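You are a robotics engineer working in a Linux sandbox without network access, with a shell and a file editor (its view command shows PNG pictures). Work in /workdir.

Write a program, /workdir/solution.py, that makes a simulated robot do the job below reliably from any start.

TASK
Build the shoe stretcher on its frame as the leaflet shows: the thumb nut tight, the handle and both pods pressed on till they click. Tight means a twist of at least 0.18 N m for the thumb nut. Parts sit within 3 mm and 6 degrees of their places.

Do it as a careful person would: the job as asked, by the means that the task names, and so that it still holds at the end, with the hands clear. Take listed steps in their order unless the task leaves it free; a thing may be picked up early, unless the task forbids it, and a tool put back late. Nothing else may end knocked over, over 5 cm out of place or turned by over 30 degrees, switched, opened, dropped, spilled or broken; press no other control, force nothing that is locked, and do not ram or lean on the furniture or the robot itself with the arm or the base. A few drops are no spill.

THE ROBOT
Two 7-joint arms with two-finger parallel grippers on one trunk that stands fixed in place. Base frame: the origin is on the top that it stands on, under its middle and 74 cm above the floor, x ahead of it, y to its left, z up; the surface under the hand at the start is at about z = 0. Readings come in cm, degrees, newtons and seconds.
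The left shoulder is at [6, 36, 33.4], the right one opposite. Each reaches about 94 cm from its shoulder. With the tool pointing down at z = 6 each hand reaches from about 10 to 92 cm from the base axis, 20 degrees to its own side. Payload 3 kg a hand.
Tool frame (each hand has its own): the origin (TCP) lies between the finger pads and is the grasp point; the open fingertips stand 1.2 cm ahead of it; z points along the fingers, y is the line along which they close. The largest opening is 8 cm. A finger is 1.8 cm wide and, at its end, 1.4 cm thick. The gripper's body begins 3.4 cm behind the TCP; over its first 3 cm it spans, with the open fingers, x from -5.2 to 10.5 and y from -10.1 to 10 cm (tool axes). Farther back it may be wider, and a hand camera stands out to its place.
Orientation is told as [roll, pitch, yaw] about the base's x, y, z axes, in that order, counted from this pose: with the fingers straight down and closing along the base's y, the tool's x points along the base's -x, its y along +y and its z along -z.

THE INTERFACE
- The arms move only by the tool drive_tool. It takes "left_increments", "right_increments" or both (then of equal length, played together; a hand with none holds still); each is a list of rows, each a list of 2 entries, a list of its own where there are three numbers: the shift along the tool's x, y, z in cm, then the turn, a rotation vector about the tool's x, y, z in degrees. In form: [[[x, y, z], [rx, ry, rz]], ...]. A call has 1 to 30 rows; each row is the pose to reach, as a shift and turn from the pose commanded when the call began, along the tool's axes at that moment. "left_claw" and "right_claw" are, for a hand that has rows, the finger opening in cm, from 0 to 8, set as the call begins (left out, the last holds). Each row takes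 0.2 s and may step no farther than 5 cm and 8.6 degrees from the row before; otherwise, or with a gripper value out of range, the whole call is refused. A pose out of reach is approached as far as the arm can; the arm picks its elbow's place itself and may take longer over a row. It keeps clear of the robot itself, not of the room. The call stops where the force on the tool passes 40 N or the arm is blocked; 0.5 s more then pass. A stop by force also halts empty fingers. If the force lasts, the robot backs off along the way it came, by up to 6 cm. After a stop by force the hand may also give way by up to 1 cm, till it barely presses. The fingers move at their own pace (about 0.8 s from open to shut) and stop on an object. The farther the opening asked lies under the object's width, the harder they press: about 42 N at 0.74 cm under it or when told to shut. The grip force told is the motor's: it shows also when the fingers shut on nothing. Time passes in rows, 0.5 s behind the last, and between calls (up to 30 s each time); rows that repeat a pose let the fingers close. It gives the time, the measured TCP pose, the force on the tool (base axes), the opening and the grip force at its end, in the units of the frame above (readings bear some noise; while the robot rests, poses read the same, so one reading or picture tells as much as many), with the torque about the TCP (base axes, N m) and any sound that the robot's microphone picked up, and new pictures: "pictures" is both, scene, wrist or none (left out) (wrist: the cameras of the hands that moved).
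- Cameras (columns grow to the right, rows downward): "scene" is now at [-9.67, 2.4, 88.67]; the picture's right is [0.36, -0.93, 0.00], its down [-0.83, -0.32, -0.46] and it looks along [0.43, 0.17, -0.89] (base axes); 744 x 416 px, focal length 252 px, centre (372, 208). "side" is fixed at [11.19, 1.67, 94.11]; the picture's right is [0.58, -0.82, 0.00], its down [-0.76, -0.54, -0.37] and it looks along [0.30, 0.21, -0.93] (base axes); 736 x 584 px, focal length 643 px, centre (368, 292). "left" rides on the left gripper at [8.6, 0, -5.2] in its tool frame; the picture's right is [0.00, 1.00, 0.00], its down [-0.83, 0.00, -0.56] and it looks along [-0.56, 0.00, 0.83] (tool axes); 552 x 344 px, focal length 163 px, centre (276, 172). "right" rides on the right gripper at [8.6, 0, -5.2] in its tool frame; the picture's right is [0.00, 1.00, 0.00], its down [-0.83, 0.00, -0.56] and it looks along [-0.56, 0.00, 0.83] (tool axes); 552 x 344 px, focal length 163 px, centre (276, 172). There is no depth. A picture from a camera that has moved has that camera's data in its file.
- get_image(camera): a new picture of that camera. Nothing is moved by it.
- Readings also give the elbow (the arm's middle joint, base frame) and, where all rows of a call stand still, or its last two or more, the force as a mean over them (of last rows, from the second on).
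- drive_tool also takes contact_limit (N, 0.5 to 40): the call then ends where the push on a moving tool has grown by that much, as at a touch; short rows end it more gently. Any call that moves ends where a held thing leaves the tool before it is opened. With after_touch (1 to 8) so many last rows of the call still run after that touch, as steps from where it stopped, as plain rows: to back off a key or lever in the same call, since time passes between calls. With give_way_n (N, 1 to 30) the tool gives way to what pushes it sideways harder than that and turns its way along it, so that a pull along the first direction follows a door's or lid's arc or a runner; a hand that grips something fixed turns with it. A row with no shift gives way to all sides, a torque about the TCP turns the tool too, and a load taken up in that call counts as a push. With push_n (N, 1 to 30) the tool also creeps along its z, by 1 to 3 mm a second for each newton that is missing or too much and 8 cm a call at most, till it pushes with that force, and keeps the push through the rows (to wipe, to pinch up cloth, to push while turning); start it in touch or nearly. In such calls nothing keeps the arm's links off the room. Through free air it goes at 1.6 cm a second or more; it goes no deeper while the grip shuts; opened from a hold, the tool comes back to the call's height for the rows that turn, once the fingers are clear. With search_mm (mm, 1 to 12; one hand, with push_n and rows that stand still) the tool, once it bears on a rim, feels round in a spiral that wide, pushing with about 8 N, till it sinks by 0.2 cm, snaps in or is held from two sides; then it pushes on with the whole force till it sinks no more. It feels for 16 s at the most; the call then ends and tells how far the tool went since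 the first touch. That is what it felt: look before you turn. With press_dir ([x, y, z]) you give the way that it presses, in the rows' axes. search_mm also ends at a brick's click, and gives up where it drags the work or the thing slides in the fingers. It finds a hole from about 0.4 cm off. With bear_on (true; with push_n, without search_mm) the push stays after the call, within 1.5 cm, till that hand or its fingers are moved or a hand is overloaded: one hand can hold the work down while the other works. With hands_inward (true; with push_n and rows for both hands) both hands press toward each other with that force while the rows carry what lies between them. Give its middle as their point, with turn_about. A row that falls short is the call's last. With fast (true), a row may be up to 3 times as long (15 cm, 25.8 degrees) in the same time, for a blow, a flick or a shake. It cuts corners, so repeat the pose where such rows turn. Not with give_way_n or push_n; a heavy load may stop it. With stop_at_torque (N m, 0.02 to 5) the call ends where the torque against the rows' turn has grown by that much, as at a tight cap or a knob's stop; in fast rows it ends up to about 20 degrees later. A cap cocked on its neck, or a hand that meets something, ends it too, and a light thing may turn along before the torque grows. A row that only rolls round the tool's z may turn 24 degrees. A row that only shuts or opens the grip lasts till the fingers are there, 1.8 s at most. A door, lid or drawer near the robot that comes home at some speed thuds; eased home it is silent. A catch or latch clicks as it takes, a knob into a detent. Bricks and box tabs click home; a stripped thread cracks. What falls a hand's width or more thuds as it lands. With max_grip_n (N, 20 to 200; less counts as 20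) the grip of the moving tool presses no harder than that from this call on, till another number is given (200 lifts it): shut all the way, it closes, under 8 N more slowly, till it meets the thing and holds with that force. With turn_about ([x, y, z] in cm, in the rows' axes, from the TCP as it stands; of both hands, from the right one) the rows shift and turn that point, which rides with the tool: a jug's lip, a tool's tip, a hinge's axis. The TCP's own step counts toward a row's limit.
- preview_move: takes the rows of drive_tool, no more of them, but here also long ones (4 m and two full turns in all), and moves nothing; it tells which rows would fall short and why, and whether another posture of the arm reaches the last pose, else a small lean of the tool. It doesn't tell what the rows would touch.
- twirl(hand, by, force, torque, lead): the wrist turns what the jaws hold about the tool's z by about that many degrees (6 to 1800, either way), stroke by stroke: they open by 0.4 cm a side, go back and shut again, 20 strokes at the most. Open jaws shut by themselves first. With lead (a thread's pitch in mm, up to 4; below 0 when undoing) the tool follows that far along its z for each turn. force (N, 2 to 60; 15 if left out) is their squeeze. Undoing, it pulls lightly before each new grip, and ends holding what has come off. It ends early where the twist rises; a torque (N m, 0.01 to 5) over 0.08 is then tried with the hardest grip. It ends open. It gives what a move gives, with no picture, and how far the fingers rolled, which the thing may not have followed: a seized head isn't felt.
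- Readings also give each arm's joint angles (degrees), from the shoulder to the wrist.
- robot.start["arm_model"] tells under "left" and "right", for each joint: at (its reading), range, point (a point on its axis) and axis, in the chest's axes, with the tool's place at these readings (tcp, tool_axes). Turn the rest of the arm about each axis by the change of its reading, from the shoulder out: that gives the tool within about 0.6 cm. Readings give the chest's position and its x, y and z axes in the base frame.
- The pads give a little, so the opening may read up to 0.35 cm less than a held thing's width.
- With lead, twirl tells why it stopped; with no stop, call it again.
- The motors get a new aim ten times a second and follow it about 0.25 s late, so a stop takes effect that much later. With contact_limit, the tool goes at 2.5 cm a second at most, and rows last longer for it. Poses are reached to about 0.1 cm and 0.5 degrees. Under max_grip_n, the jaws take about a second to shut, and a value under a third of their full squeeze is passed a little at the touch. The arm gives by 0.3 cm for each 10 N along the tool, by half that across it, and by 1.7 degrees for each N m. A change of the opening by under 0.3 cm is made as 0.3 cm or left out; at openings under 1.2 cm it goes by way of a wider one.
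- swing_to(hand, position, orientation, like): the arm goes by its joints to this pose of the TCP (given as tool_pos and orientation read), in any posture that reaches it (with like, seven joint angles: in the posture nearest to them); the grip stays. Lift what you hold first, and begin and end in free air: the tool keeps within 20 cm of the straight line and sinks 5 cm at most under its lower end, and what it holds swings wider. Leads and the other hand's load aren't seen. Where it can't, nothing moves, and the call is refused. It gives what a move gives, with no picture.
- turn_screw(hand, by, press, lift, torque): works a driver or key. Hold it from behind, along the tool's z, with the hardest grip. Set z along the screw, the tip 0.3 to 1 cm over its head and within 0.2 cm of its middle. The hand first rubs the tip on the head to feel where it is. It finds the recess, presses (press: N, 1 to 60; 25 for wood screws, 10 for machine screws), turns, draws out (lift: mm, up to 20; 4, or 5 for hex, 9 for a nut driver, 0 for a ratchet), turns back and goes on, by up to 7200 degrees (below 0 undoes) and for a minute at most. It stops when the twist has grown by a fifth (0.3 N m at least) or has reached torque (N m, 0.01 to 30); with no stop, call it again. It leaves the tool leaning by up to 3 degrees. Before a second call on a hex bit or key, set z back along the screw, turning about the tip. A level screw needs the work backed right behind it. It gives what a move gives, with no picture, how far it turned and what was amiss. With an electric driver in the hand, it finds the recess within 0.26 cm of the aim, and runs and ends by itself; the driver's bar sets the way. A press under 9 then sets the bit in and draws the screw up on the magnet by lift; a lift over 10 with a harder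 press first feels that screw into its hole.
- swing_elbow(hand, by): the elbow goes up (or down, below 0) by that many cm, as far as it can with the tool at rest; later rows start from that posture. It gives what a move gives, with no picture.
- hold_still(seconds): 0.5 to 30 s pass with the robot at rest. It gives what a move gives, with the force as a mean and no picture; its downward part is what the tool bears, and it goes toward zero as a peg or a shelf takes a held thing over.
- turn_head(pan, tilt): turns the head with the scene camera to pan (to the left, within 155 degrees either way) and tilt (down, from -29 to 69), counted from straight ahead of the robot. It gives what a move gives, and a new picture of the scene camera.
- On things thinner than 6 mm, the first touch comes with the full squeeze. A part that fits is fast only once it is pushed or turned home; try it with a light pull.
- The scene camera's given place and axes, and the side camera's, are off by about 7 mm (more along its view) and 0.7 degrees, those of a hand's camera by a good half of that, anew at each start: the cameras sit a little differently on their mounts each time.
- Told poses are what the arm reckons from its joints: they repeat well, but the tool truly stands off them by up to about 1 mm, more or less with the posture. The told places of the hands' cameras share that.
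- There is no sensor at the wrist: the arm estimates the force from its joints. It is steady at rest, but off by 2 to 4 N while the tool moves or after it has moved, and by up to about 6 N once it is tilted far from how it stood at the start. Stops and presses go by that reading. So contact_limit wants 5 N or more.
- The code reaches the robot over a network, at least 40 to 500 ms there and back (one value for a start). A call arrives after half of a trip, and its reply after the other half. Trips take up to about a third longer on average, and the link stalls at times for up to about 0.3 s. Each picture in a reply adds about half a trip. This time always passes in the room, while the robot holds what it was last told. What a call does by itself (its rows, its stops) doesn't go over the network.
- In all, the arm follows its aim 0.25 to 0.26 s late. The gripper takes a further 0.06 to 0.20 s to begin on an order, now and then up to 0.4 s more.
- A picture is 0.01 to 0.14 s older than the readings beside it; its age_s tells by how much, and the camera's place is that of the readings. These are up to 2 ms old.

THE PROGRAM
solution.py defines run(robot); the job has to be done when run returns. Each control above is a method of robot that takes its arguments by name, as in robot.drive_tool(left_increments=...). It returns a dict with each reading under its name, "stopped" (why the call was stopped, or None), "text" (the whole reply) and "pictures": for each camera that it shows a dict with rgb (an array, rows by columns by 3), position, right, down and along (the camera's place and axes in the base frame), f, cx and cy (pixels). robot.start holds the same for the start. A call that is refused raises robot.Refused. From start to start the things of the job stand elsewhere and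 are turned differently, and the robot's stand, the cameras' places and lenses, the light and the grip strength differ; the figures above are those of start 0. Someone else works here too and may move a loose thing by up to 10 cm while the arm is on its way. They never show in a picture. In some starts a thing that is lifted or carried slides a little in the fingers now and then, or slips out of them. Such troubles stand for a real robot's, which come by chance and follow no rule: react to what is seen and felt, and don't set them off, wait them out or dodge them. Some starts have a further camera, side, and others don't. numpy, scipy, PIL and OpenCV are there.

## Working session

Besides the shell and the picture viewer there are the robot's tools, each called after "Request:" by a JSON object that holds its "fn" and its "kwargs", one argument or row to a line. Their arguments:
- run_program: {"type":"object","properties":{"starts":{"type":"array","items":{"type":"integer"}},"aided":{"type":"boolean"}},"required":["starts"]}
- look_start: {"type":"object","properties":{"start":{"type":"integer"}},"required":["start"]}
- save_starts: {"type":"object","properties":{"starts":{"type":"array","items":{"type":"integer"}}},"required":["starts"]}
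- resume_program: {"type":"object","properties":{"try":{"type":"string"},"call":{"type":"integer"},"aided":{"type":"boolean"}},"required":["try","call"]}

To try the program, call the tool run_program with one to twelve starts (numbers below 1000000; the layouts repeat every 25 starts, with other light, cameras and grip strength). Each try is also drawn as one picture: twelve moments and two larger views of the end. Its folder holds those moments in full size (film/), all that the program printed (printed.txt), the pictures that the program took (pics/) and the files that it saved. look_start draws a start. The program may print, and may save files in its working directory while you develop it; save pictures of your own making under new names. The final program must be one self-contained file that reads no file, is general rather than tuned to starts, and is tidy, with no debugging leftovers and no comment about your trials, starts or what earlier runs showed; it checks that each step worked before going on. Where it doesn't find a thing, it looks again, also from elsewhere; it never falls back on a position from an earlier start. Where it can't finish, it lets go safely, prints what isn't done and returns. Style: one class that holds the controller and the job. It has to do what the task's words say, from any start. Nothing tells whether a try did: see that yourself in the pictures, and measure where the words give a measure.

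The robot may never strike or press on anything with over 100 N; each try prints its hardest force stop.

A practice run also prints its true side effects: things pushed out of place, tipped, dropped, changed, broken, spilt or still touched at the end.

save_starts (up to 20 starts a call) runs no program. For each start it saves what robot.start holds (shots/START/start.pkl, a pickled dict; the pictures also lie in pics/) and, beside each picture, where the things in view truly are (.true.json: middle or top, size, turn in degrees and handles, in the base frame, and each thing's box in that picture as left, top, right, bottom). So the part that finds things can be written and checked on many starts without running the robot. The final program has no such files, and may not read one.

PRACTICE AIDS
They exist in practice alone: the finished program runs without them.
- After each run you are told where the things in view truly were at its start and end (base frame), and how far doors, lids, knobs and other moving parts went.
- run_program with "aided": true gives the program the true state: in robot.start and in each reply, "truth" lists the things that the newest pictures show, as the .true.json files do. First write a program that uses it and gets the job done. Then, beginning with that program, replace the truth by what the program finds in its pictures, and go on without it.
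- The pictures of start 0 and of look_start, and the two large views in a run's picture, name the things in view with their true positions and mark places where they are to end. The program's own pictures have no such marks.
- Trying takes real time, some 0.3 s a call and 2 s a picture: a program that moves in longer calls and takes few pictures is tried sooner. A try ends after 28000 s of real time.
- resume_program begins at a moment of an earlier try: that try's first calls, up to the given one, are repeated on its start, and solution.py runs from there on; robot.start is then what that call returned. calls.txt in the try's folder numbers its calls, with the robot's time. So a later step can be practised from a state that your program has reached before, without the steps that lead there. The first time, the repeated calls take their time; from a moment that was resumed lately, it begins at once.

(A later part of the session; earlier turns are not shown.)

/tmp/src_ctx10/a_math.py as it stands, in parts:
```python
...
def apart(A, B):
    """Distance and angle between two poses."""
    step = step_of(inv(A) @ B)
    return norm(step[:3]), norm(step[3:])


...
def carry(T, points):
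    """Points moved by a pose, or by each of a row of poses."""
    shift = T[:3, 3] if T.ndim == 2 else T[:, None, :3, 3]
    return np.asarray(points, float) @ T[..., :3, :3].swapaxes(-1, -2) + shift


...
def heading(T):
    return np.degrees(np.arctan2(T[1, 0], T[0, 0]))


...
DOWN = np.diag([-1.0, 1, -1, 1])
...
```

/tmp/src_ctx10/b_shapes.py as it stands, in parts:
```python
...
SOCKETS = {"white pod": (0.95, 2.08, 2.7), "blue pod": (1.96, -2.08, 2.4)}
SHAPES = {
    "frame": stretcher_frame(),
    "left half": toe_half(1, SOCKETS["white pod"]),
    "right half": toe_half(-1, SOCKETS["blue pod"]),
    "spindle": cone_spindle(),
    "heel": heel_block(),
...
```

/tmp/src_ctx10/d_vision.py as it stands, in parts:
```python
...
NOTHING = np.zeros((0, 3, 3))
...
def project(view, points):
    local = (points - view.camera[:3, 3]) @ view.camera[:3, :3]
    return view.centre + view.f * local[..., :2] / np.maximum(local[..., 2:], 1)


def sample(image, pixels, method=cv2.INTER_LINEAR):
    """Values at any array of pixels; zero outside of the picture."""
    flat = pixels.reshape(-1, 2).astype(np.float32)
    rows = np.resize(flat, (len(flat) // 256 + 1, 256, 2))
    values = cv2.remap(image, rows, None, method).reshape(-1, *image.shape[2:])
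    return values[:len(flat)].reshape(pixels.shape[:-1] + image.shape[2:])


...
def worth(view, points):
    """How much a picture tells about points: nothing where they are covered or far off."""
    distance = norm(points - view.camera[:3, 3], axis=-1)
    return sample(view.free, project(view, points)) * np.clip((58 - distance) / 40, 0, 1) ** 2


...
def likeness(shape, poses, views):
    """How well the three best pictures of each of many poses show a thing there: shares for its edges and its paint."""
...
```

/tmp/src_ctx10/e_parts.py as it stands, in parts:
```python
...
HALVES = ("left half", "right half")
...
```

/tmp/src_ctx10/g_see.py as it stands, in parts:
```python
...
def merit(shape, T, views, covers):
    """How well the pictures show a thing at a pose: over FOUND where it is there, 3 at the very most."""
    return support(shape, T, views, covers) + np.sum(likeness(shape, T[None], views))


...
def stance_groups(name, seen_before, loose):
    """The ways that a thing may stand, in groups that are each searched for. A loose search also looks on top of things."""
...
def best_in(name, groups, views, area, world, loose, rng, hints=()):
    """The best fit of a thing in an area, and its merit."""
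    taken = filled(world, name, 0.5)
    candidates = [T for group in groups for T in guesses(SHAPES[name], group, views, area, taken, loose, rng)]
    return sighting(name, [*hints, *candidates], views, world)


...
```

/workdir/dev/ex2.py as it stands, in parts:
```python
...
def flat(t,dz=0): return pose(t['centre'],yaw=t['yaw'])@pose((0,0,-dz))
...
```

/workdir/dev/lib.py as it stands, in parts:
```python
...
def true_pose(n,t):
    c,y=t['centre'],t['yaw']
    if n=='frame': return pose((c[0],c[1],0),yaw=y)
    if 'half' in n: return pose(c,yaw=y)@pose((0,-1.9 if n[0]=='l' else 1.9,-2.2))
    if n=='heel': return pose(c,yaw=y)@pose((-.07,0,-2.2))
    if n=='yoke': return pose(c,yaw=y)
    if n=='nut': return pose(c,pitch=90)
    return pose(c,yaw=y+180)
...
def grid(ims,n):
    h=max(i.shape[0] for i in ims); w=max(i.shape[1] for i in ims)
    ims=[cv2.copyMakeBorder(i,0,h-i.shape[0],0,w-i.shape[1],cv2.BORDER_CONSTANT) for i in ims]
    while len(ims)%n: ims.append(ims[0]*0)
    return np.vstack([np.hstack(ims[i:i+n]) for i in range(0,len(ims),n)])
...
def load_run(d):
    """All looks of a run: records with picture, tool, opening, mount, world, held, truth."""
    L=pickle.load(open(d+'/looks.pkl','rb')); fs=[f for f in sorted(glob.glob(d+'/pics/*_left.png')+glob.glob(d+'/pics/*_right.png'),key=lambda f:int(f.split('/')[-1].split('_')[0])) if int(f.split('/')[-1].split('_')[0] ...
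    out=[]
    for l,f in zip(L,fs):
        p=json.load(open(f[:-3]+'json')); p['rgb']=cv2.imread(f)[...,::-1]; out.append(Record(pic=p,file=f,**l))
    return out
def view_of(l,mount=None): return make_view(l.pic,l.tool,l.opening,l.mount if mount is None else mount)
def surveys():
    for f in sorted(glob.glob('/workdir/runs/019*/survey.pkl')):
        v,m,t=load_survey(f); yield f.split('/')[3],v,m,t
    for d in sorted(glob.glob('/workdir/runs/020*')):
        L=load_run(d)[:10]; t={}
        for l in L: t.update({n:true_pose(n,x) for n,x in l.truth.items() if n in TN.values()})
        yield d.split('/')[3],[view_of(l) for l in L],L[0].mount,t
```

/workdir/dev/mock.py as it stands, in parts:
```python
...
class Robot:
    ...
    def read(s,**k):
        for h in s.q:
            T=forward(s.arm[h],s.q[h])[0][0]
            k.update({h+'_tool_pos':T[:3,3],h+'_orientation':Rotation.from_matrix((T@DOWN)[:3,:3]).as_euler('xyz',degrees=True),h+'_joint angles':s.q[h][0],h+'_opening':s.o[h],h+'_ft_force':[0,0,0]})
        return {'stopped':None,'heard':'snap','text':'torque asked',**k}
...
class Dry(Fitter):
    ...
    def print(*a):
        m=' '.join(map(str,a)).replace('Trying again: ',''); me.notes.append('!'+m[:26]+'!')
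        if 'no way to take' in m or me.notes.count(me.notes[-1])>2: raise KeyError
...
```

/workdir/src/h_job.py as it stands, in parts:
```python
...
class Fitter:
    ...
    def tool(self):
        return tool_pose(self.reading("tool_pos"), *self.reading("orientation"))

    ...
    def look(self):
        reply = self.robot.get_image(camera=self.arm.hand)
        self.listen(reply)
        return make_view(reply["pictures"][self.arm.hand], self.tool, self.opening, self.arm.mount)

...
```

View /workdir/runs/037_start424/film.png

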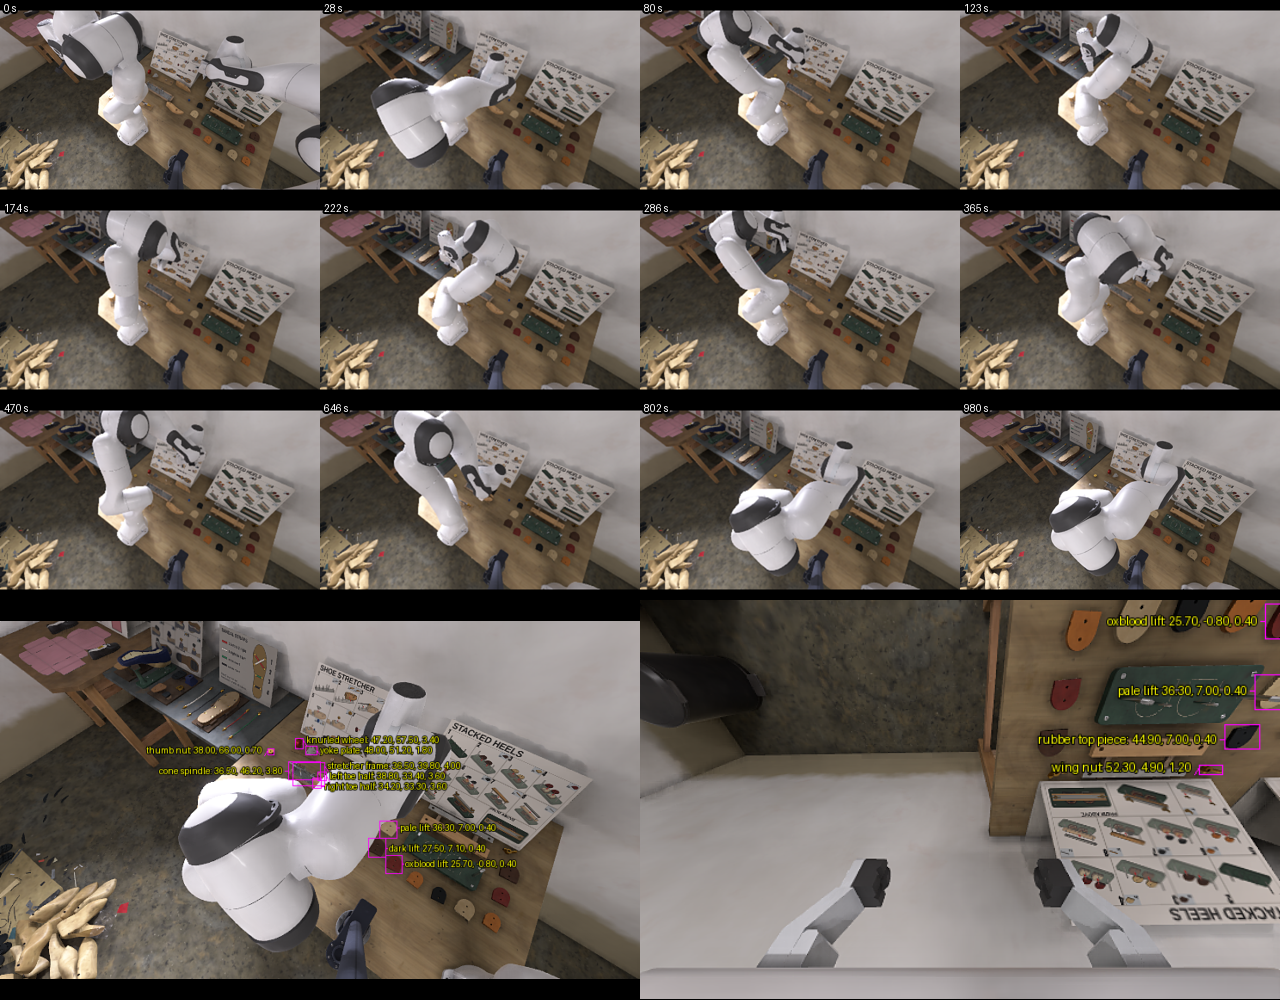

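```bash
cd /workdir && cat src/d_vision.py; cat dev/v_look.py; cat dev/lib.py; ls runs/037_start424/pics | head -40 | tr '\n' ' '
```

```text
# ---------------------------------------------------------------- pictures

PALM_ROW = 286
NOTHING = np.zeros((0, 3, 3))

# Ranges of brightness, warmth (red against blue) and purple (both against green), as logarithms against the table top.
PAINTS = {
    "wood": [(-2, 2), (0.07, 0.42), (-0.12, 0.08)],
    "steel": [(-0.9, 2), (-0.6, -0.17), (0, 0.25)],
    "white": [(-0.35, 2), (-0.5, -0.12), (0, 0.2)],
    "black": [(-3, -0.05), (-0.7, -0.2), (0.02, 0.28)],
    "brass": [(-2, 2), (0.2, 1.5), (-1, -0.14)],
    "blue": [(-2, 2), (-2, -0.62), (0.1, 0.6)],
    "red": [(-3, 1), (0.1, 2), (0.4, 2)],
}


def camera_pose(picture):
    T = pose(picture["position"])
    T[:3, :3] = Rotation.from_matrix(np.transpose([picture[k] for k in ("right", "down", "along")])).as_matrix()
    return T


def project(view, points):
    local = (points - view.camera[:3, 3]) @ view.camera[:3, :3]
    return view.centre + view.f * local[..., :2] / np.maximum(local[..., 2:], 1)


def sample(image, pixels, method=cv2.INTER_LINEAR):
    """Values at any array of pixels; zero outside of the picture."""
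    flat = pixels.reshape(-1, 2).astype(np.float32)
    rows = np.resize(flat, (len(flat) // 256 + 1, 256, 2))
    values = cv2.remap(image, rows, None, method).reshape(-1, *image.shape[2:])
    return values[:len(flat)].reshape(pixels.shape[:-1] + image.shape[2:])


def fingers(opening):
    """The two fingers as solids in the tool frame."""
    levels = ((1.15, 0.9, 0, 1.6), (-0.6, 0.95, 0, 1.7), (-2.4, 1.1, 0.7, 2.9), (-3.4, 1.1, 0.7, 2.9))
    return [np.array([box(-x, x, side * (opening / 2 + inner), side * (opening / 2 + outer), z, z)[0]
                      for z, x, inner, outer in levels]) for side in (-1, 1)]


def tints(image):
    red, green, blue = cv2.split(np.log(cv2.GaussianBlur(image, (0, 0), 0.8) + 12))
    light = (red + green + blue) / 3
    tint = cv2.merge([light, red - blue + 0.12 * light, red + blue - 2 * green])
    middle = tint[:215:4, 60:-60:4].reshape(-1, 3)
    low, high = np.percentile(middle[:, 1], [40, 80])
    return tint - np.median(middle[(middle[:, 1] >= low) & (middle[:, 1] <= high)], 0)


def ridges(tint):
    """For each pixel, how clearly an edge runs near it, as a vector of the doubled angle of its normal."""
    dx, dy = (cv2.Sobel(tint, -1, *order, scale=1 / 8) * np.float32([1, 1.5, 1.5]) for order in ((1, 0), (0, 1)))
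    doubled = np.dstack([(dx * dx - dy * dy).sum(2), (2 * dx * dy).sum(2)])
    return cv2.GaussianBlur(doubled / (norm(doubled, axis=2, keepdims=True) + 0.04 ** 2), (0, 0), 1.3)


def paint_map(view, paint):
    """For each pixel, how well it fits a paint and whether it is free. Washed-out pixels tell nothing about the pale paints."""
    if paint not in view.paints:
        low, high = np.float32(PAINTS[paint]).T
        inside = np.minimum(view.tint - low, high - view.tint) / np.float32([0.5, 0.1, 0.08])
        fits = np.clip(inside + 0.5, 0, 1).prod(2)
        if paint not in ("black", "blue", "red"):
            fits = np.maximum(fits, np.clip((view.image.max(2) - 238) / 25, 0, 0.5))
        view.paints[paint] = np.dstack([fits * view.free, view.free])
    return view.paints[paint]


def make_view(picture, tool, opening, mount):
    image = picture["rgb"].astype(np.float32)
    solids = [carry(tool, rings) for rings in fingers(opening)]
    view = Record(image=image, tint=tints(image), paints={}, tool=tool, camera=tool @ mount, f=picture["f"],
                  centre=np.array([picture["cx"], picture["cy"]]) - 0.5,
                  fingers=np.concatenate([faces(rings)[0] for rings in solids]))
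    free = np.zeros(image.shape[:2], np.uint8)
    free[:PALM_ROW] = 1
    for rings in solids:
        cv2.fillConvexPoly(free, cv2.convexHull(project(view, rings.reshape(-1, 3)).astype(np.int32)), 0)
    view.free = cv2.erode(free, np.ones((5, 5), np.uint8)).astype(np.float32)
    view.ridges = np.dstack([ridges(view.tint) * view.free[..., None], view.free])
    return view


def worth(view, points):
    """How much a picture tells about points: nothing where they are covered or far off."""
    distance = norm(points - view.camera[:3, 3], axis=-1)
    return sample(view.free, project(view, points)) * np.clip((58 - distance) / 40, 0, 1) ** 2


# ---------------------------------------------------------------- measuring a pose

def drawn(edges, eye):
    """Which edge samples show as an outline or a crease, from one eye or from rows of them (the thing's axes)."""
    eye = np.float32(np.insert(eye, 3, 1, axis=-1) / norm(eye - edges.point.mean(0), axis=-1, keepdims=True))
    left, right = eye @ edges.left, eye @ edges.right
    return (left * right < 0) | (np.minimum(left, right) > edges.least)


def hidden(eye, points, triangles, slack):
    """Which points lie more than slack behind a triangle."""
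    corners = (triangles - eye).astype(np.float32)
    normal = np.cross(corners[:, 1] - corners[:, 0], corners[:, 2] - corners[:, 0])
    depth = (normal * corners[:, 0]).sum(1)
    corners, normal, depth = corners[depth < 0], normal[depth < 0], depth[depth < 0]
    ray = points - eye
    ray = (ray * (1 - slack / norm(ray, axis=1))[:, None]).astype(np.float32)
    hit = ray @ normal.T < depth
    for i in range(3):
        hit &= ray @ np.cross(corners[:, i], corners[:, i - 2]).T < 0
    return hit.any(1)


def edge_near(view, pixels, normal, reach):
    """How far along the normals the likeliest edges lie, each within its reach, and their contrast."""
    steps = np.arange(-reach.max(initial=2) - 1, reach.max(initial=2) + 1.01, 0.5)
    beside = normal[:, ::-1] * (1, -1) * np.array([-0.8, 0, 0.8])[:, None, None]
    profile = sample(view.image, (pixels + beside)[:, :, None] + steps[:, None] * normal[:, None], cv2.INTER_CUBIC).mean(0)
    change = profile[:, 2:] - profile[:, :-2]
    slope = np.sqrt((change ** 2).mean(2) + 4 * change.var(2))
    peak = (slope[:, 1:-1] >= slope[:, :-2]) & (slope[:, 1:-1] > slope[:, 2:])
    peak &= np.abs(steps[2:-2]) <= reach[:, None]
    merit = peak * np.sqrt(slope[:, 1:-1]) * np.exp(-0.5 * (steps[2:-2] / (0.8 * reach[:, None])) ** 2)
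    best, rows = merit.argmax(1), np.arange(len(pixels))
    before, top, after = (slope[rows, best + k] for k in range(3))
    offset = steps[best + 2] + 0.5 * np.clip(0.5 * (before - after) / (before - 2 * top + after - 1e-9), -0.5, 0.5)
    return offset, peak.any(1) * top / (profile.mean((1, 2)) + 25)


def match(shape, T, view, covers, reach):
    """Pairs a thing's edges with those of a picture; reach is in cm at the thing."""
    edges, eye = shape.fine, view.camera[:3, 3]
    index = np.flatnonzero(drawn(edges, carry(inv(T), eye)))
    points = carry(T, edges.point[index])
    pixels = project(view, points)
    depth = (points - eye) @ view.camera[:3, 2]
    tangent = (project(view, points + 0.05 * edges.tangent[index] @ T[:3, :3].T) - pixels) / 0.05
    length = norm(tangent, axis=1) * edges.length[index]
    keep = (pixels > 5).all(1) & (pixels < (view.image.shape[1] - 6, PALM_ROW)).all(1) & (depth > 2) & (length > 0.3)
    keep[keep] = ~hidden(eye, points[keep], carry(T, shape.triangles), np.where(edges.is_rim[index[keep]], 1.3, 0.25))
    corners = project(view, covers)
    covers = covers[(corners.max(1) > pixels.min(0, initial=999)).all(1) & (corners.min(1) < pixels.max(0, initial=0)).all(1)]
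    keep[keep] = ~hidden(eye, points[keep], np.concatenate([view.fingers, covers]), 0.15)
    points, pixels, depth, normal = points[keep], pixels[keep], depth[keep], unit(tangent[keep])[:, ::-1] * (1, -1)
    span = np.round(np.clip(reach * view.f / np.maximum(depth, 5), 2, 16))
    offset, contrast = edge_near(view, pixels, normal, span)
    slope = np.c_[view.f * normal, -(normal * (pixels - view.centre)).sum(1)] / depth[:, None]
    return Record(points=points, pixels=pixels, slope=slope @ view.camera[:3, :3].T, offset=offset,
                  length=np.minimum(length[keep], 4) / 4, sure=np.minimum(contrast / 0.09, 1) ** 2,
                  tolerance=span / 4)


def joined(matches):
    return Record(**{key: np.concatenate([vars(m)[key] for m in matches]) for key in vars(matches[0])})


def rates(found, frame):
    """Pixels that matched edges move for each cm and degree of a step in the given frame."""
    slope = found.slope @ frame[:3, :3]
    return np.c_[slope, np.radians(np.cross(carry(inv(frame), found.points), slope))]


def best_step(J, found, pull, spread):
    """Robust least squares with a prior that lies at pull."""
    step = np.zeros(len(spread))
    for power in (1, 1, 1, 2, 2, 2):
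        weight = found.length * found.sure / (1 + ((found.offset - J @ step) / found.tolerance) ** 2) ** power
        step = np.linalg.solve((J.T * weight) @ J + np.diag(spread ** -2.0), (J.T * weight) @ found.offset + pull / spread ** 2)
    return step


def correction(things, views, spread, reaches, pivot):
    """The motion that fits things (shape, pose, covers) to the pictures. Spread: its likely size in the axes of the pivot."""
    total = np.eye(4)
    for reach in reaches:
        motion = pivot @ total @ inv(pivot)
        found = joined([match(shape, motion @ T, view, covers, reach) for (shape, T, covers), view in product(things, views)])
        total = nudge(best_step(rates(found, pivot), found, -step_of(total), np.array(spread, float))) @ total
    return pivot @ total @ inv(pivot)


def refine(shape, T, views, covers, spread, reaches, pivot=None):
    pivot = pose(carry(T, shape.centre)) if pivot is None else pivot
    return correction([(shape, T, covers)], views, spread, reaches, pivot) @ T


def support(shape, T, views, covers):
    """The share of a thing's edges that the pictures bear out."""
    found = joined([match(shape, T, view, covers, 0.3) for view in views])
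    return (found.length * found.sure * np.exp(-found.offset ** 2 / 2)).sum() / (found.length.sum() + 1)


def adjust(frame, views, mount, told, reaches):
    """Fits the frame's pose and the camera's mount together; also tells how well they fit."""
    level = at_height(pose(frame[:3, 3], yaw=heading(frame)), 0)
    for reach in (*reaches, None):
        for view in views:
            view.camera = view.tool @ mount
        if reach is None:
            return support(SHAPES["frame"], frame, views, NOTHING), frame, mount
        matches = [match(SHAPES["frame"], frame, view, NOTHING, reach) for view in views]
        found = joined(matches)
        J = np.c_[rates(found, frame), -np.concatenate([rates(m, view.camera) for m, view in zip(matches, views)])]
        step = best_step(J, found, np.r_[step_of(inv(frame) @ level), step_of(inv(mount) @ told)],
                         np.array([3, 3, 0.02, 0.1, 0.1, 10, 0.4, 0.4, 0.6, 0.4, 0.4, 0.4]))
        frame, mount = frame @ nudge(step[:6]), mount @ nudge(step[6:])


# ---------------------------------------------------------------- finding a thing

def likeness(shape, poses, views):
    """How well the three best pictures of each of many poses show a thing there: shares for its edges and its paint."""
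    edges = shape.coarse
    weights = np.array([worth(view, poses[:, :3, :3] @ shape.centre + poses[:, :3, 3]) for view in views])
    weights *= weights >= np.sort(weights, 0)[-3:][0]
    sums = np.zeros((2 + 2 * len(shape.coats), len(poses)))
    for view, weight in zip(views, weights):
        rows = np.flatnonzero(weight)
        seen = (inv(view.camera) @ poses[rows])[:, :3].astype(np.float32)
        eye = -np.einsum("nji,nj->ni", seen[..., :3], seen[..., 3])

        def pixels(points, shown):
            points = np.c_[points, np.ones(len(points))].astype(np.float32)
            x, y, z = ((seen[:, axis] @ points.T).ravel()[shown] for axis in range(3))
            return np.stack([x, y], 1) * (view.f / np.maximum(z, 1))[:, None] + np.float32(view.centre)

        def add(slot, shown, count, values):
            sums[slot, rows] += weight[rows] * np.bincount(shown // count, values, len(rows))

        shown, count = np.flatnonzero(drawn(edges, eye)), len(edges.point)
        at = pixels(edges.point, shown)
        x, y = (pixels(edges.point + edges.tangent * edges.length[:, None] / 10, shown) - at).T
        length = np.hypot(x, y) + 1e-6
        across, diagonal, free = sample(view.ridges, at).T
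        add(0, shown, count, ((y * y - x * x) * across - 2 * x * y * diagonal) / length)
        add(1, shown, count, length * free)
        for k, (paint, (points, normals)) in enumerate(shape.coats.items(), 1):
            shown = np.flatnonzero(unit(eye - shape.centre) @ normals.T > 0.3)
            for slot, values in enumerate(sample(paint_map(view, paint), pixels(points, shown)).T):
                add(2 * k + slot, shown, len(points), values)
    shares = sums[::2] / (sums[1::2] + 0.1 * sums[1::2].max(1, keepdims=True) + 1e-6)
    return shares[0], shares[1:].mean(0)


def turned_about(poses, point, turns, shifts):
    """Rows of poses, each turned about a point of the thing and shifted, both in the base frame's axes."""
    moved = poses.copy()
    moved[:, :3, :3] = Rotation.from_rotvec(turns, degrees=True).as_matrix() @ poses[:, :3, :3]
    moved[:, :3, 3] += (poses[:, :3, :3] - moved[:, :3, :3]) @ point + shifts
    return moved


def leaders(poses, merit, count, cell):
    """The best poses, no two of them alike."""
    order = np.argsort(-merit)
    keys = np.round(np.c_[poses[:, :3, 3] / cell, 1.5 * poses[:, :3, 0]][order])
    return order[np.sort(np.unique(keys, axis=0, return_index=True)[1])[:count]]


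def guesses(shape, stances, views, area, taken, loose, rng):
    """Likely poses of a thing that stands in an area (two corners) as in one of the stances, give or take loose.

    taken tells which of some points lie inside other things.
    """
    def merits(poses):
        return sum(likeness(shape, poses, views)) - taken(carry(poses, [shape.centre])[:, 0])

    paint, (points, _) = list(shape.coats.items())[-1]
    core, around = points.mean(0), (int(6 * np.ptp(points, axis=0).max()) | 1,) * 2
    spots = np.mgrid[area[0][0]:area[1][0]:0.4, area[0][1]:area[1][1]:0.4].transpose(1, 2, 0)
    heights = np.round(stances[:, 2, :3] @ core + stances[:, 2, 3], 1)
    poses = []
    for height in np.unique(heights):
        places = np.insert(spots, 2, height, axis=2)
        weights = [worth(view, places) for view in views]
        heat = sum(w * sample(paint_map(view, paint), project(view, places))[..., 0] for w, view in zip(weights, views))
        heat /= sum(weights) + 0.05
        heat = np.maximum((heat - cv2.blur(heat, around)) * ~taken(places), 0.02).ravel() ** 3
        count = int(3000 * np.mean(heights == height) * (1 + loose)) + 1
        chosen = rng.choice(stances[heights == height], count)
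        shifts = rng.choice(places.reshape(-1, 3), count, p=heat / heat.sum()) - chosen[:, :3, :3] @ core - chosen[:, :3, 3]
        poses.append(turned_about(chosen, core, np.outer(rng.uniform(-180, 180, count), (0, 0, 1)), shifts * (1, 1, 0)))
    poses = np.concatenate(poses)
    for scale in (1, 0.7, 0.5, 0.35, 0.25):
        best = leaders(poses, merits(poses), int(90 * scale ** 2 * (1 + loose)), 1.5)
        kept = np.repeat(poses[best], int(12 / scale), 0)
        noise = scale * rng.normal(size=(len(kept), 6)) * rng.uniform(0, 1.3, (len(kept), 1))
        turns = noise[:, 3:] * (loose, loose, 1) * np.minimum(90 / shape.radius, 40)
        poses = turned_about(kept, core, turns, noise[:, :3] * (1, 1, loose) * (0.4 + 0.06 * shape.radius))
    return poses[leaders(poses, merits(poses), 4, 1.5)]


def calibrate(frame, views, told, rng):
    """The fit, the frame's pose and the camera's true mount, from pictures of the frame from several sides.

    The frame's place and heading and the shift of the mount are first searched for together.
    """
    shape, steps = SHAPES["frame"], np.zeros((1, 6))
    for scale in (1, 0.5, 0.3, 0.2, 0.12):
        steps = rng.choice(steps, int(3500 * scale)) + scale * rng.normal(size=(int(3500 * scale), 6)) * (0.6, 0.6, 0.6, 0.6, 0.6, 0.8)
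        poses = turned_about(np.tile(frame, (len(steps), 1, 1)), shape.centre, np.outer(steps[:, 2], UP), steps[:, :3] * (1, 1, 0))
        fits = sum(likeness(shape, shifted(poses, -steps[:, 3:] @ view.camera[:3, :3].T), [view])[0] for view in views)
        best = np.argsort(-fits)[:int(40 * scale)]
        steps, poses = steps[best], poses[best]
    fits = [adjust(T, views, told @ pose(step[3:]), told, (0.4, 0.3, 0.2, 0.15)) for T, step in zip(poses, steps)]
    _, frame, mount = max(fits, key=lambda fit: fit[0])
    return adjust(frame, views, mount, told, (0.2, 0.15, 0.15))
"""v_look.py run n1,n2,.. [scale]: pictures of looks with the believed world drawn in."""
exec(open('/workdir/dev/lib.py').read())
def draw(l,k=3,world=None,win=None):
    v=view_of(l); world=world or l.world
    im=cv2.resize(np.clip(v.image[...,::-1]*max(1,115/v.image[:280].mean()),0,255).astype(np.uint8),None,fx=k,fy=k,interpolation=cv2.INTER_CUBIC)
    for n,T in world.items():
        if norm(T[:3,3]-v.camera[:3,3])>30: continue
        m=match(SHAPES[n],T,v,covers_of(world,n,carry(T,SHAPES[n].centre)),.3)
        for p,w,o in zip(m.pixels,m.sure,m.offset): cv2.circle(im,tuple(np.round(((p+.5)*k-.5)*8).astype(int)),8,(0,255,0) if w>.4 and abs(o)<1 else (255,0,255),-1,cv2.LINE_AA,3)
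    x0,y0,x1,y1=win or (150,40,400,290)
    return np.ascontiguousarray(im[y0*k:y1*k,x0*k:x1*k])
if __name__=='__main__':
    L=load_run('/workdir/runs/'+sys.argv[1]); ns=eval('[%s]'%sys.argv[2]); k=int(sys.argv[3]) if len(sys.argv)>3 else 3
    win=eval(sys.argv[4]) if len(sys.argv)>4 else None
    ims=[]
    for n in ns:
        i=[i for i,l in enumerate(L) if l.n==n][0]; l=L[i]; w=dict(l.world)
        if l.held:
            _,T=held_seen(l.held['name'],l.tool@l.held['pose'],w,view_of(l)); w[l.held['name']]=T
        ims.append(draw(l,k,w,win))
    cv2.imwrite('/workdir/pics/look.png',grid(ims,min(len(ims),2 if k>2 else 3)))
import sys,pickle,glob,time,json
import numpy as np,cv2
sys.path.insert(0,'/workdir/dev')
for _f in sorted(glob.glob('/workdir/src/[a-y]_*.py')):
    exec(compile(open(_f).read(),_f,'exec'),globals())
np.set_printoptions(precision=2,suppress=True,linewidth=200)
TN={'left toe half':'left half','right toe half':'right half','heel block':'heel','cone spindle':'spindle','knurled wheel':'wheel','yoke plate':'yoke','thumb nut':'nut','stretcher handle':'handle','white bunion pod':'white pod','blue bunion pod':'blue pod','stretcher frame':'frame'}
def true_pose(n,t):
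    c,y=t['centre'],t['yaw']
    if n=='frame': return pose((c[0],c[1],0),yaw=y)
    if 'half' in n: return pose(c,yaw=y)@pose((0,-1.9 if n[0]=='l' else 1.9,-2.2))
    if n=='heel': return pose(c,yaw=y)@pose((-.07,0,-2.2))
    if n=='yoke': return pose(c,yaw=y)
    if n=='nut': return pose(c,pitch=90)
    return pose(c,yaw=y+180)
def truths(V):
    out={}
    for p,d,T in V:
        for t in (T['things'] if isinstance(T,dict) else T):
            if t['name'] in TN: out[TN[t['name']]]=true_pose(TN[t['name']],t)
    return out
def grid(ims,n):
    h=max(i.shape[0] for i in ims); w=max(i.shape[1] for i in ims)
    ims=[cv2.copyMakeBorder(i,0,h-i.shape[0],0,w-i.shape[1],cv2.BORDER_CONSTANT) for i in ims]
    while len(ims)%n: ims.append(ims[0]*0)
    return np.vstack([np.hstack(ims[i:i+n]) for i in range(0,len(ims),n)])
def load_survey(f):
    V,start,scene=pickle.load(open(f,'rb'))
    tools=[tool_pose(d['left_tool_pos'],*d['left_orientation']) for p,d,t in V]
    mount=inv(tools[0])@camera_pose(V[0][0])
    return [make_view(p,T,d['left_opening'],mount) for (p,d,t),T in zip(V,tools)],mount,truths(V)
def crop(view,items,size=220,covers=None,pad=8):
    ms=[match(SHAPES[n],T,view,NOTHING if covers is None else covers,.3) for n,T in items]; uv=ms[0].pixels
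    if len(uv)<3: return np.zeros((size,size,3),np.uint8)
    lo=np.maximum(uv.min(0).astype(int)-pad,0); hi=uv.max(0).astype(int)+pad
    im=view.image[lo[1]:hi[1],lo[0]:hi[0],::-1]; k=size/max(im.shape[:2]); im=cv2.resize(np.clip(im*max(1,110/im.mean()),0,255).astype(np.uint8),None,fx=k,fy=k,interpolation=cv2.INTER_CUBIC)
    for m in ms:
        for p,w,o in zip(m.pixels,m.sure,m.offset): cv2.circle(im,tuple(np.round(((p-lo+.5)*k-.5)*8).astype(int)),7,(0,255,0) if w>.4 and abs(o)<1 else (255,0,255),-1,cv2.LINE_AA,3)
    return np.ascontiguousarray(im[::-1,::-1])
def load_run(d):
    """All looks of a run: records with picture, tool, opening, mount, world, held, truth."""
    L=pickle.load(open(d+'/looks.pkl','rb')); fs=[f for f in sorted(glob.glob(d+'/pics/*_left.png')+glob.glob(d+'/pics/*_right.png'),key=lambda f:int(f.split('/')[-1].split('_')[0])) if int(f.split('/')[-1].split('_')[0])]
    out=[]
    for l,f in zip(L,fs):
        p=json.load(open(f[:-3]+'json')); p['rgb']=cv2.imread(f)[...,::-1]; out.append(Record(pic=p,file=f,**l))
    return out
def view_of(l,mount=None): return make_view(l.pic,l.tool,l.opening,l.mount if mount is None else mount)
def surveys():
    for f in sorted(glob.glob('/workdir/runs/019*/survey.pkl')):
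        v,m,t=load_survey(f); yield f.split('/')[3],v,m,t
    for d in sorted(glob.glob('/workdir/runs/020*')):
        L=load_run(d)[:10]; t={}
        for l in L: t.update({n:true_pose(n,x) for n,x in l.truth.items() if n in TN.values()})
        yield d.split('/')[3],[view_of(l) for l in L],L[0].mount,t
000_left.json 000_left.png 000_right.json 000_right.png 000_scene.json 000_scene.png 000_side.json 000_side.png 004_left.json 004_left.png 006_left.json 006_left.png 009_left.json 009_left.png 011_left.json 011_left.png 014_left.json 014_left.png 016_left.json 016_left.png 018_left.json 018_left.png 021_left.json 021_left.png 023_left.json 023_left.png 026_left.json 026_left.png 029_left.json 029_left.png 035_left.json 035_left.png 038_left.json 038_left.png 041_left.json 041_left.png 045_left.json 045_left.png 053_left.json 053_left.png 
```

```bash
cd /workdir && export OMP_NUM_THREADS=1 && cat > /tmp/h1.py <<'E'
exec(open('/workdir/dev/lib.py').read())
L=load_run('/workdir/runs/037_start424')
T=true_pose('heel',dict(centre=(10.4,65.6,2.2),yaw=64)); c=carry(T,SHAPES['heel'].centre)
ims=[]
for l in L:
    v=view_of(l); w=worth(v,c); 
    if w>0.02 and l.n<170:
        print(l.n,l.tool[:3,3],'%.0f'%heading(l.tool@DOWN),'worth %.2f'%w,project(v,c),'merit %.2f'%merit(SHAPES['heel'],T,[v],NOTHING), np.round(likeness(SHAPES['heel'],T[None],[v]),2).ravel())
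        im=v.image[...,::-1].astype(np.uint8).copy(); cv2.circle(im,tuple(project(v,c).astype(int)),25,(0,255,0),1); cv2.putText(im,str(l.n),(5,20),0,.6,(0,255,255),2); ims.append(im[:290])
cv2.imwrite('pics/look.png',grid(ims[:9],3))
E
python /tmp/h1.py; sed -n 1,50p runs/037_start424/log.txt | cut -c1-170
```

```text
11 [35.4  68.51 19.07] -90 worth 0.32 [111.57 152.36] merit 0.80 [0.11 0.49]
21 [35.48 61.44 19.13] -159 worth 0.21 [217.44 229.68] merit 1.28 [0.17 0.65]
41 [18.49 62.62 15.08] 135 worth 0.70 [298.61 196.42] merit 1.80 [0.49 0.49]
55 [49.59 42.48 15.02] 75 worth 0.03 [547.46 215.79] merit 2.03 [0.6  0.63]
73 [23.27 64.31 15.05] -180 worth 0.57 [266.03 219.2 ] merit 1.63 [0.41 0.59]
75 [34.95 62.82 15.  ] 180 worth 0.26 [261.39 258.05] merit 1.53 [0.33 0.53]
112 [20.79 65.1  15.08] 180 worth 0.64 [270.45 208.73] merit 1.77 [0.46 0.55]
114 [36.29 63.97 14.97] -180 worth 0.23 [266.97 260.73] merit 1.48 [0.29 0.54]
148 [16.97 63.32 14.93] 180 worth 0.75 [258.05 191.12] merit 2.07 [0.55 0.66]
150 [38.66 64.22 14.96] -180 worth 0.18 [268.31 266.4 ] merit 1.52 [0.35 0.52]
  1     5   . R drive incr=17 > [40.5, -53.59, 36.25] [0.3, -0.8, -0.9] F [-1.1, 0.7, -1.2] o 7.99 q 12 -37 -34 143 -20 69 -8  
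  2     9   . L drive incr=15 > [35.97, 21.99, 32.0] [0.3, 0.2, 0.1] F [0.9, 1.1, -0.3] o 7.99 q -38 -67 52 152 47 85 -17  
  3     9 SEE frame 2.17 [36.42 39.52  3.45] hd -90 up [-0. -0.  1.] 1 
  4    12   . L drive incr=3 > [34.52, 23.49, 19.07] [-0.4, -0.1, -0.1] F [1.0, -1.3, 0.1] o 7.99 q -36 -63 70 164 64 69 -22  
  6    14   . L drive incr=5 > [34.35, 41.52, 13.95] [-0.2, -0.1, 0.2] F [-1.0, -1.1, 0.4] o 7.99 q -67 -49 75 170 68 52 -55  
  8    17   . L drive incr=6 > [34.52, 63.52, 19.12] [0.2, 0.1, 0.0] F [2.3, -0.6, -1.4] o 7.99 q -112 -34 73 152 46 48 -77  
 10    20   . L drive incr=11 > [35.4, 68.51, 19.07] [0.1, 0.0, -90.2] F [-0.2, 0.3, 0.1] o 7.99 q -113 -12 67 147 18 38 -151  
 12    23   . L drive incr=6 > [35.38, 42.53, 13.97] [-0.1, 0.4, -89.9] F [-0.4, -1.3, 1.2] o 7.99 q -65 -35 68 169 56 40 -139  
 14    25   . L drive incr=5 > [35.44, 24.58, 19.07] [0.0, -0.1, -89.8] F [1.3, 1.3, -1.4] o 7.99 q -35 -54 66 165 58 61 -109  
 16    28   . L drive incr=11 > [32.43, 25.56, 18.98] [0.1, 0.2, -179.3] F [2.8, 0.5, 0.5] o 7.99 q -18 -47 51 172 46 52 -189  
 18    30   . L drive incr=4 > [37.41, 39.49, 13.97] [0.4, 0.0, -179.1] F [0.4, -0.9, 1.6] o 7.99 q -43 -20 46 169 32 29 -207  
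 20    34   . L drive incr=6 > [35.48, 61.44, 19.13] [-0.2, 0.0, -159.2] F [2.0, -0.2, -0.6] o 7.99 q -59 -13 19 157 7 36 -205  
 21    34 SEE spindle 1.92 [20.93 44.36  2.65] hd -84 up [0. 0. 1.] 9 
 21    34 SEE wheel 2.38 [47.15 57.49  3.37] hd -83 up [ 0. -0.  1.] 9 
 21    34 SEE handle 2.23 [19.44 58.03  2.59] hd -84 up [0. 0. 1.] 9 
 21    34 SEE yoke 2.21 [48.   51.27  1.75] hd -83 up [-0.  0.  1.] 9 
 21    34 SEE left half 2.24 [52.34 25.98  2.21] hd -90 up [-0. -0.  1.] 9 
 21    34 SEE right half 2.32 [30.18 20.9   2.23] hd -89 up [0. 0. 1.] 9 
 21    34 SEE heel 0.68 [48.41 46.56  2.19] hd -83 up [-0.  0.  1.] 9 
 21    34 SEE heel 0.68 [48.61 46.24  2.2 ] hd -178 up [-0. -0.  1.] 9 
 21    34 SEE heel 0.70 [48.43 46.52  2.2 ] hd -84 up [-0.  0.  1.] 9 
 21    34 SEE nut 2.37 [37.92 66.02  0.69] hd -8 up [-1.  0.  0.] 9 
 21    34 SEE white pod 2.28 [27.38 54.64  0.8 ] hd 175 up [-0.  0.  1.] 9 
 21    34 SEE blue pod 2.18 [43.69 15.92  0.81] hd -150 up [-0. -0.  1.] 9 
 22    64   . L drive incr=8 claw=8.0 > [50.26, 47.32, 14.97] [0.0, -0.1, -159.0] F [-2.0, -0.1, 0.2] o 7.99 q -47 4 32 145 -4 30 -170  
 24    68   . L drive incr=6 > [50.27, 47.32, 24.98] [0.0, -0.1, -159.0] F [-1.4, 1.7, 0.3] o 7.99 q -51 -11 36 141 9 47 -180  
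 25    70   . L swing  > [45.07, 42.54, 13.48] [8.2, -20.1, 164.4] F [2.8, -0.9, 0.4] o 7.99 q -80 18 70 140 -21 57 -186  
 26    72   . L swing  > [49.97, 45.33, 25.08] [-0.1, 0.1, 140.8] F [0.2, -2.1, -1.2] o 7.99 q -109 51 103 139 -54 69 -191  
 27    74   . L drive incr=7 claw=8.0 > [49.91, 45.15, 14.94] [0.0, -0.2, 140.8] F [-0.6, -0.7, 2.6] o 7.99 q -100 49 86 141 -64 57 -187  
 28    74 SEE heel 0.90 [48.95 45.5   2.2 ] hd -2 up [-0.  0.  1.] 2 
 29    80   . L drive incr=17 claw=8.0 > [48.82, 48.56, 14.96] [0.0, 0.0, -99.1] F [-0.4, -0.2, 0.1] o 7.99 q -103 26 82 144 -43 40 -84  
 30    80 SEE heel 1.00 [49.65 45.39  1.93] hd 104 up [-0.65 -0.75  0.11] 3 
 31    90   . L drive incr=13 claw=8.0 > [46.44, 46.86, 15.0] [-0.1, 0.0, -9.1] F [1.4, 0.6, -1.6] o 7.99 q -117 9 99 152 -17 30 -11  
 32    90 SEE heel 1.09 [49.56 46.27  1.98] hd -83 up [-0.03  0.99  0.15] 4 
 33   102   . L drive incr=20 claw=8.0 > [33.17, 24.89, 18.78] [-0.1, 0.2, -163.4] F [0.2, 0.2, -0.8] o 7.99 q -110 49 121 169 -52 55 -104  
 34   105   . L drive incr=9 claw=8.0 > [28.01, 16.06, 20.03] [0.1, -0.1, 134.7] F [0.4, 1.7, 1.2] o 7.99 q -88 54 120 168 -53 60 -145  
 36   108   . L drive incr=6 > [34.24, 10.53, 25.02] [0.2, 0.0, 134.8] F [1.8, -0.3, 1.0] o 7.99 q -75 46 117 152 -45 62 -148  
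 37   111   . L swing  > [38.21, 29.2, 16.01] [-26.9, -4.2, -106.0] F [0.4, -0.7, 0.6] o 7.99 q -90 19 99 148 -18 64 -80  
 38   113   . L swing  > [37.76, 49.9, 15.61] [-4.7, 26.5, 18.6] F [0.4, -2.6, -0.9] o 7.99 q -109 -11 86 146 14 62 -16  
 39   116   . L swing  > [32.03, 70.39, 24.99] [-0.2, 0.0, 135.2] F [0.9, -0.4, -0.1] o 7.99 q -126 -41 71 143 45 61 48  
 40   119   . L drive incr=10 claw=8.0 > [18.49, 62.62, 15.08] [-0.1, 0.0, 134.7] F [-1.4, -0.6, 1.9] o 7.99 q -115 -41 66 170 57 46 31  
 42   123   . L drive incr=8 claw=8.0 > [36.57, 65.57, 14.89] [0.1, -0.1, 134.7] F [-0.5, -1.1, -0.4] o 7.99 q -130 -36 92 147 55 46 52  
 44   126   . L drive incr=8 claw=8.0 > [55.68, 62.64, 15.02] [0.0, 0.2, 135.3] F [0.5, -1.9, 0.7] o 7.99 q -142 -46 109 120 55 56 71  
 46   131   . L drive incr=8 claw=8.0 > [51.2, 42.12, 15.07] [0.0, -0.2, 135.0] F [0.7, 1.0, 1.8] o 7.99 q -100 -41 96 141 57 50 88  
 48   135   . L drive incr=5 claw=8.0 > [54.38, 31.01, 15.08] [0.1, 0.2, 135.1] F [1.7, -0.9, 1.6] o 7.99 q -93 -43 99 135 58 53 101  
 50   139   . L drive incr=8 claw=8.0 > [38.55, 21.7, 15.01] [0.1, 0.2, 135.1] F [0.3, -0.2, 1.0] o 7.99 q -47 -46 81 158 64 52 114  
 51   139 SEE heel 0.92 [49.32 45.49  2.2 ] hd -79 up [-0. -0.  1.] 11 
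 51   139 SEE heel 0.94 [49.07 45.79  2.2 ] hd 16 up [-0. -0.  1.] 11 
 51   139 SEE heel 1.33 [50.09 44.52  2.9 ] hd 146 up [-0.96 -0.17  0.21] 11 
 51   139 SEE heel 1.24 [49.98 44.7   2.65] hd 113 up [-0.81 -0.55  0.19] 11 
```

View /workdir/pics/look.png

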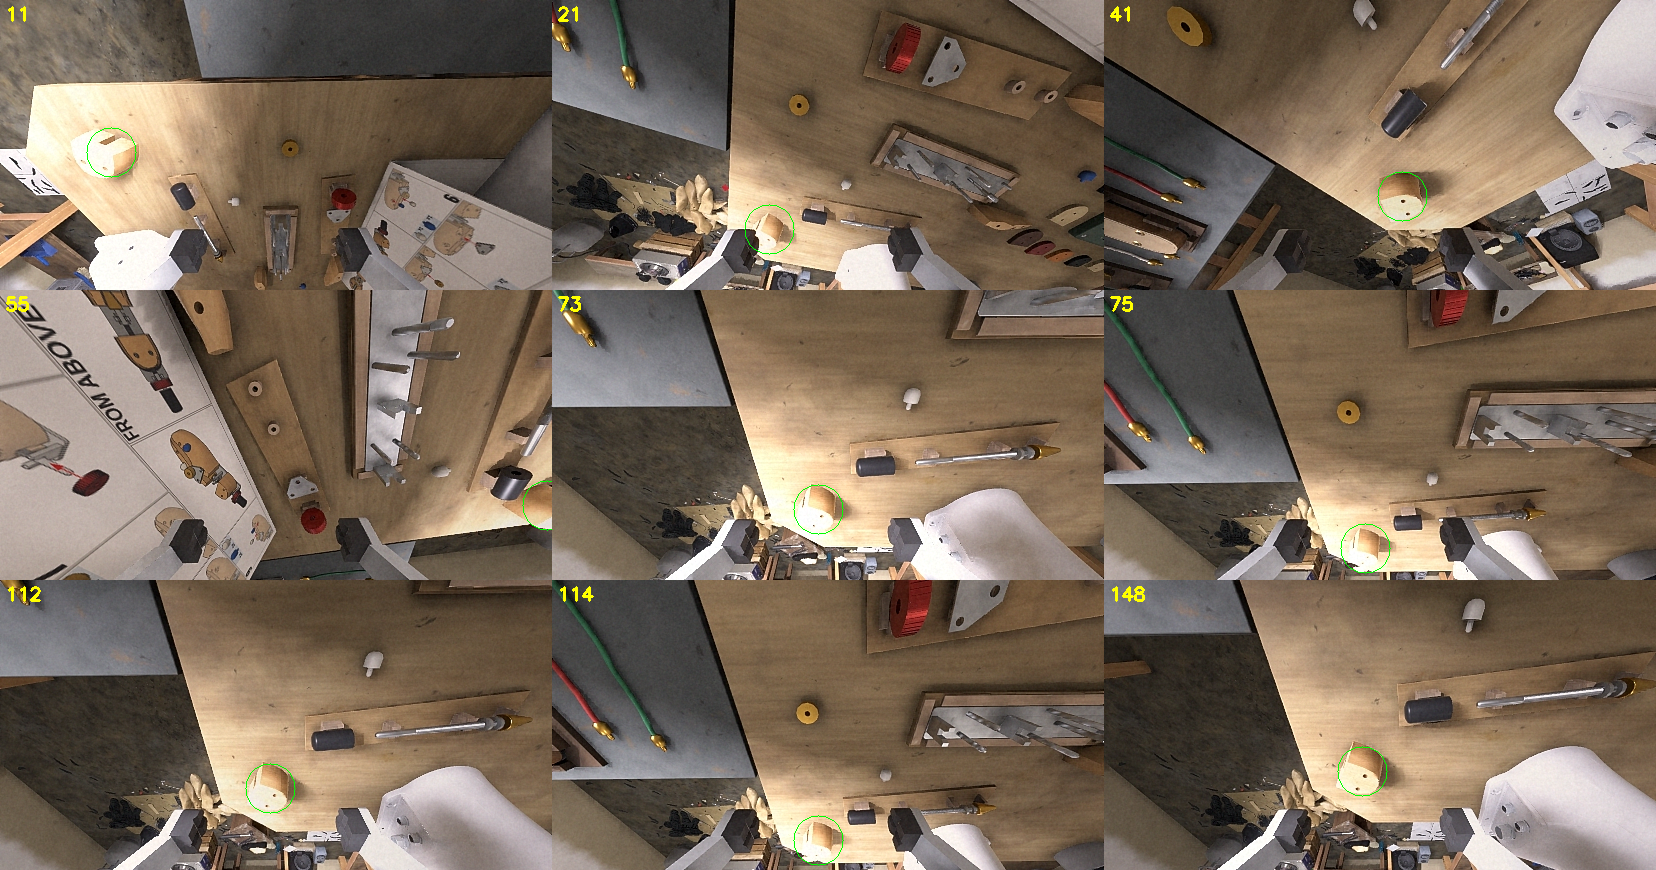

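```bash
cd /workdir && export OMP_NUM_THREADS=1 && cat > dev/t_guess.py <<'E'
"""t_guess.py variant: hit rate of the first search on logged surveys."""
exec(open('/workdir/dev/lib.py').read())
import inspect
src=open('/workdir/src/d_vision.py').read()
g=src[src.index('def guesses'):src.index('def calibrate')]
old=g[g.index('        heat = np.maximum('):g.index('        count = ')]
V={'old':old,
'glare':'''        glare = sum(w * sample(np.float32(view.image.max(2) > 245), project(view, places)) for w, view in zip(weights, views)) / (sum(weights) + 0.05)
        heat = (np.maximum(heat - cv2.blur(heat, around), 0.02 + 0.2 * glare) * ~taken(places)).ravel() ** 3
''',
'edge':'''        busy = sum(w * norm(sample(view.ridges, project(view, places))[..., :2], axis=2) for w, view in zip(weights, views)) / (sum(weights) + 0.05)
        heat, busy = (np.maximum((h - cv2.blur(h, around)) * ~taken(places), 0.02).ravel() ** 3 for h in (heat, cv2.blur(busy, (around[0]//6|1,)*2)))
        heat = 3 * heat / heat.sum() + busy / busy.sum()
''',
'flat':'''        heat, flat = (np.maximum(h * ~taken(places), 0.02).ravel() ** 3 for h in (heat - cv2.blur(heat, around), heat))
        heat = 3 * heat / heat.sum() + flat / flat.sum()
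'''}
def use(v): exec(g.replace(old,V[v]),globals())
NAMES=("spindle", "wheel", "handle", "yoke", *HALVES, "heel", "nut", *SOCKETS)
if __name__=='__main__':
    L=load_run('/workdir/runs/037_start424'); T=true_pose('heel',dict(centre=(10.4,65.6,2.2),yaw=64))
    world={k:v for k,v in [l for l in L if l.n>21][0].world.items()}
    mount=L[-1].mount; area=world["frame"][:2, 3] + ((-30, -27), (29, 38))
    sets={'survey':[l for l in L if 4<=l.n<=21],'sweep1':[l for l in L if 22<l.n<=51],'sweep2':[l for l in L if 51<l.n<=87]}
    for v in sys.argv[1:]:
        use(v)
        for k,ls in sets.items():
            views=[view_of(l,mount) for l in ls]; out=[]
            for seed in range(5):
                s,F=best_in('heel',stance_groups('heel',False,0),views,area,world,0,np.random.default_rng(seed))
                out.append('%.2f%s'%(s,'*%d'%apart(F,T)[1] if apart(F,T)[0]<1 else ''))
            print(v,k,out,flush=True)
E
time python dev/t_guess.py old glare edge flat
```

```text
old survey ['0.70', '0.68', '0.69', '0.68', '0.70']
old sweep1 ['0.97', '0.97', '0.93', '0.91', '0.96']
old sweep2 ['0.91', '0.87', '0.88', '0.89', '0.90']
glare survey ['1.78*0', '0.71', '0.70', '0.71', '1.78*0']
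glare sweep1 ['0.91', '1.01', '1.00', '1.00', '0.97']
glare sweep2 ['0.89', '0.89', '0.88', '0.89', '0.88']
edge survey ['1.78*0', '0.69', '1.78*0', '0.69', '0.68']
edge sweep1 ['0.99', '1.00', '0.97', '0.99', '0.97']
edge sweep2 ['0.90', '0.89', '0.88', '0.88', '0.89']
flat survey ['1.78*0', '0.70', '1.78*0', '1.78*0', '0.69']
flat sweep1 ['0.97', '1.00', '0.83', '0.99', '0.96']
flat sweep2 ['0.88', '0.88', '0.88', '0.89', '0.88']
real	1m30.923s
user	1m30.324s
sys	0m0.764s
```

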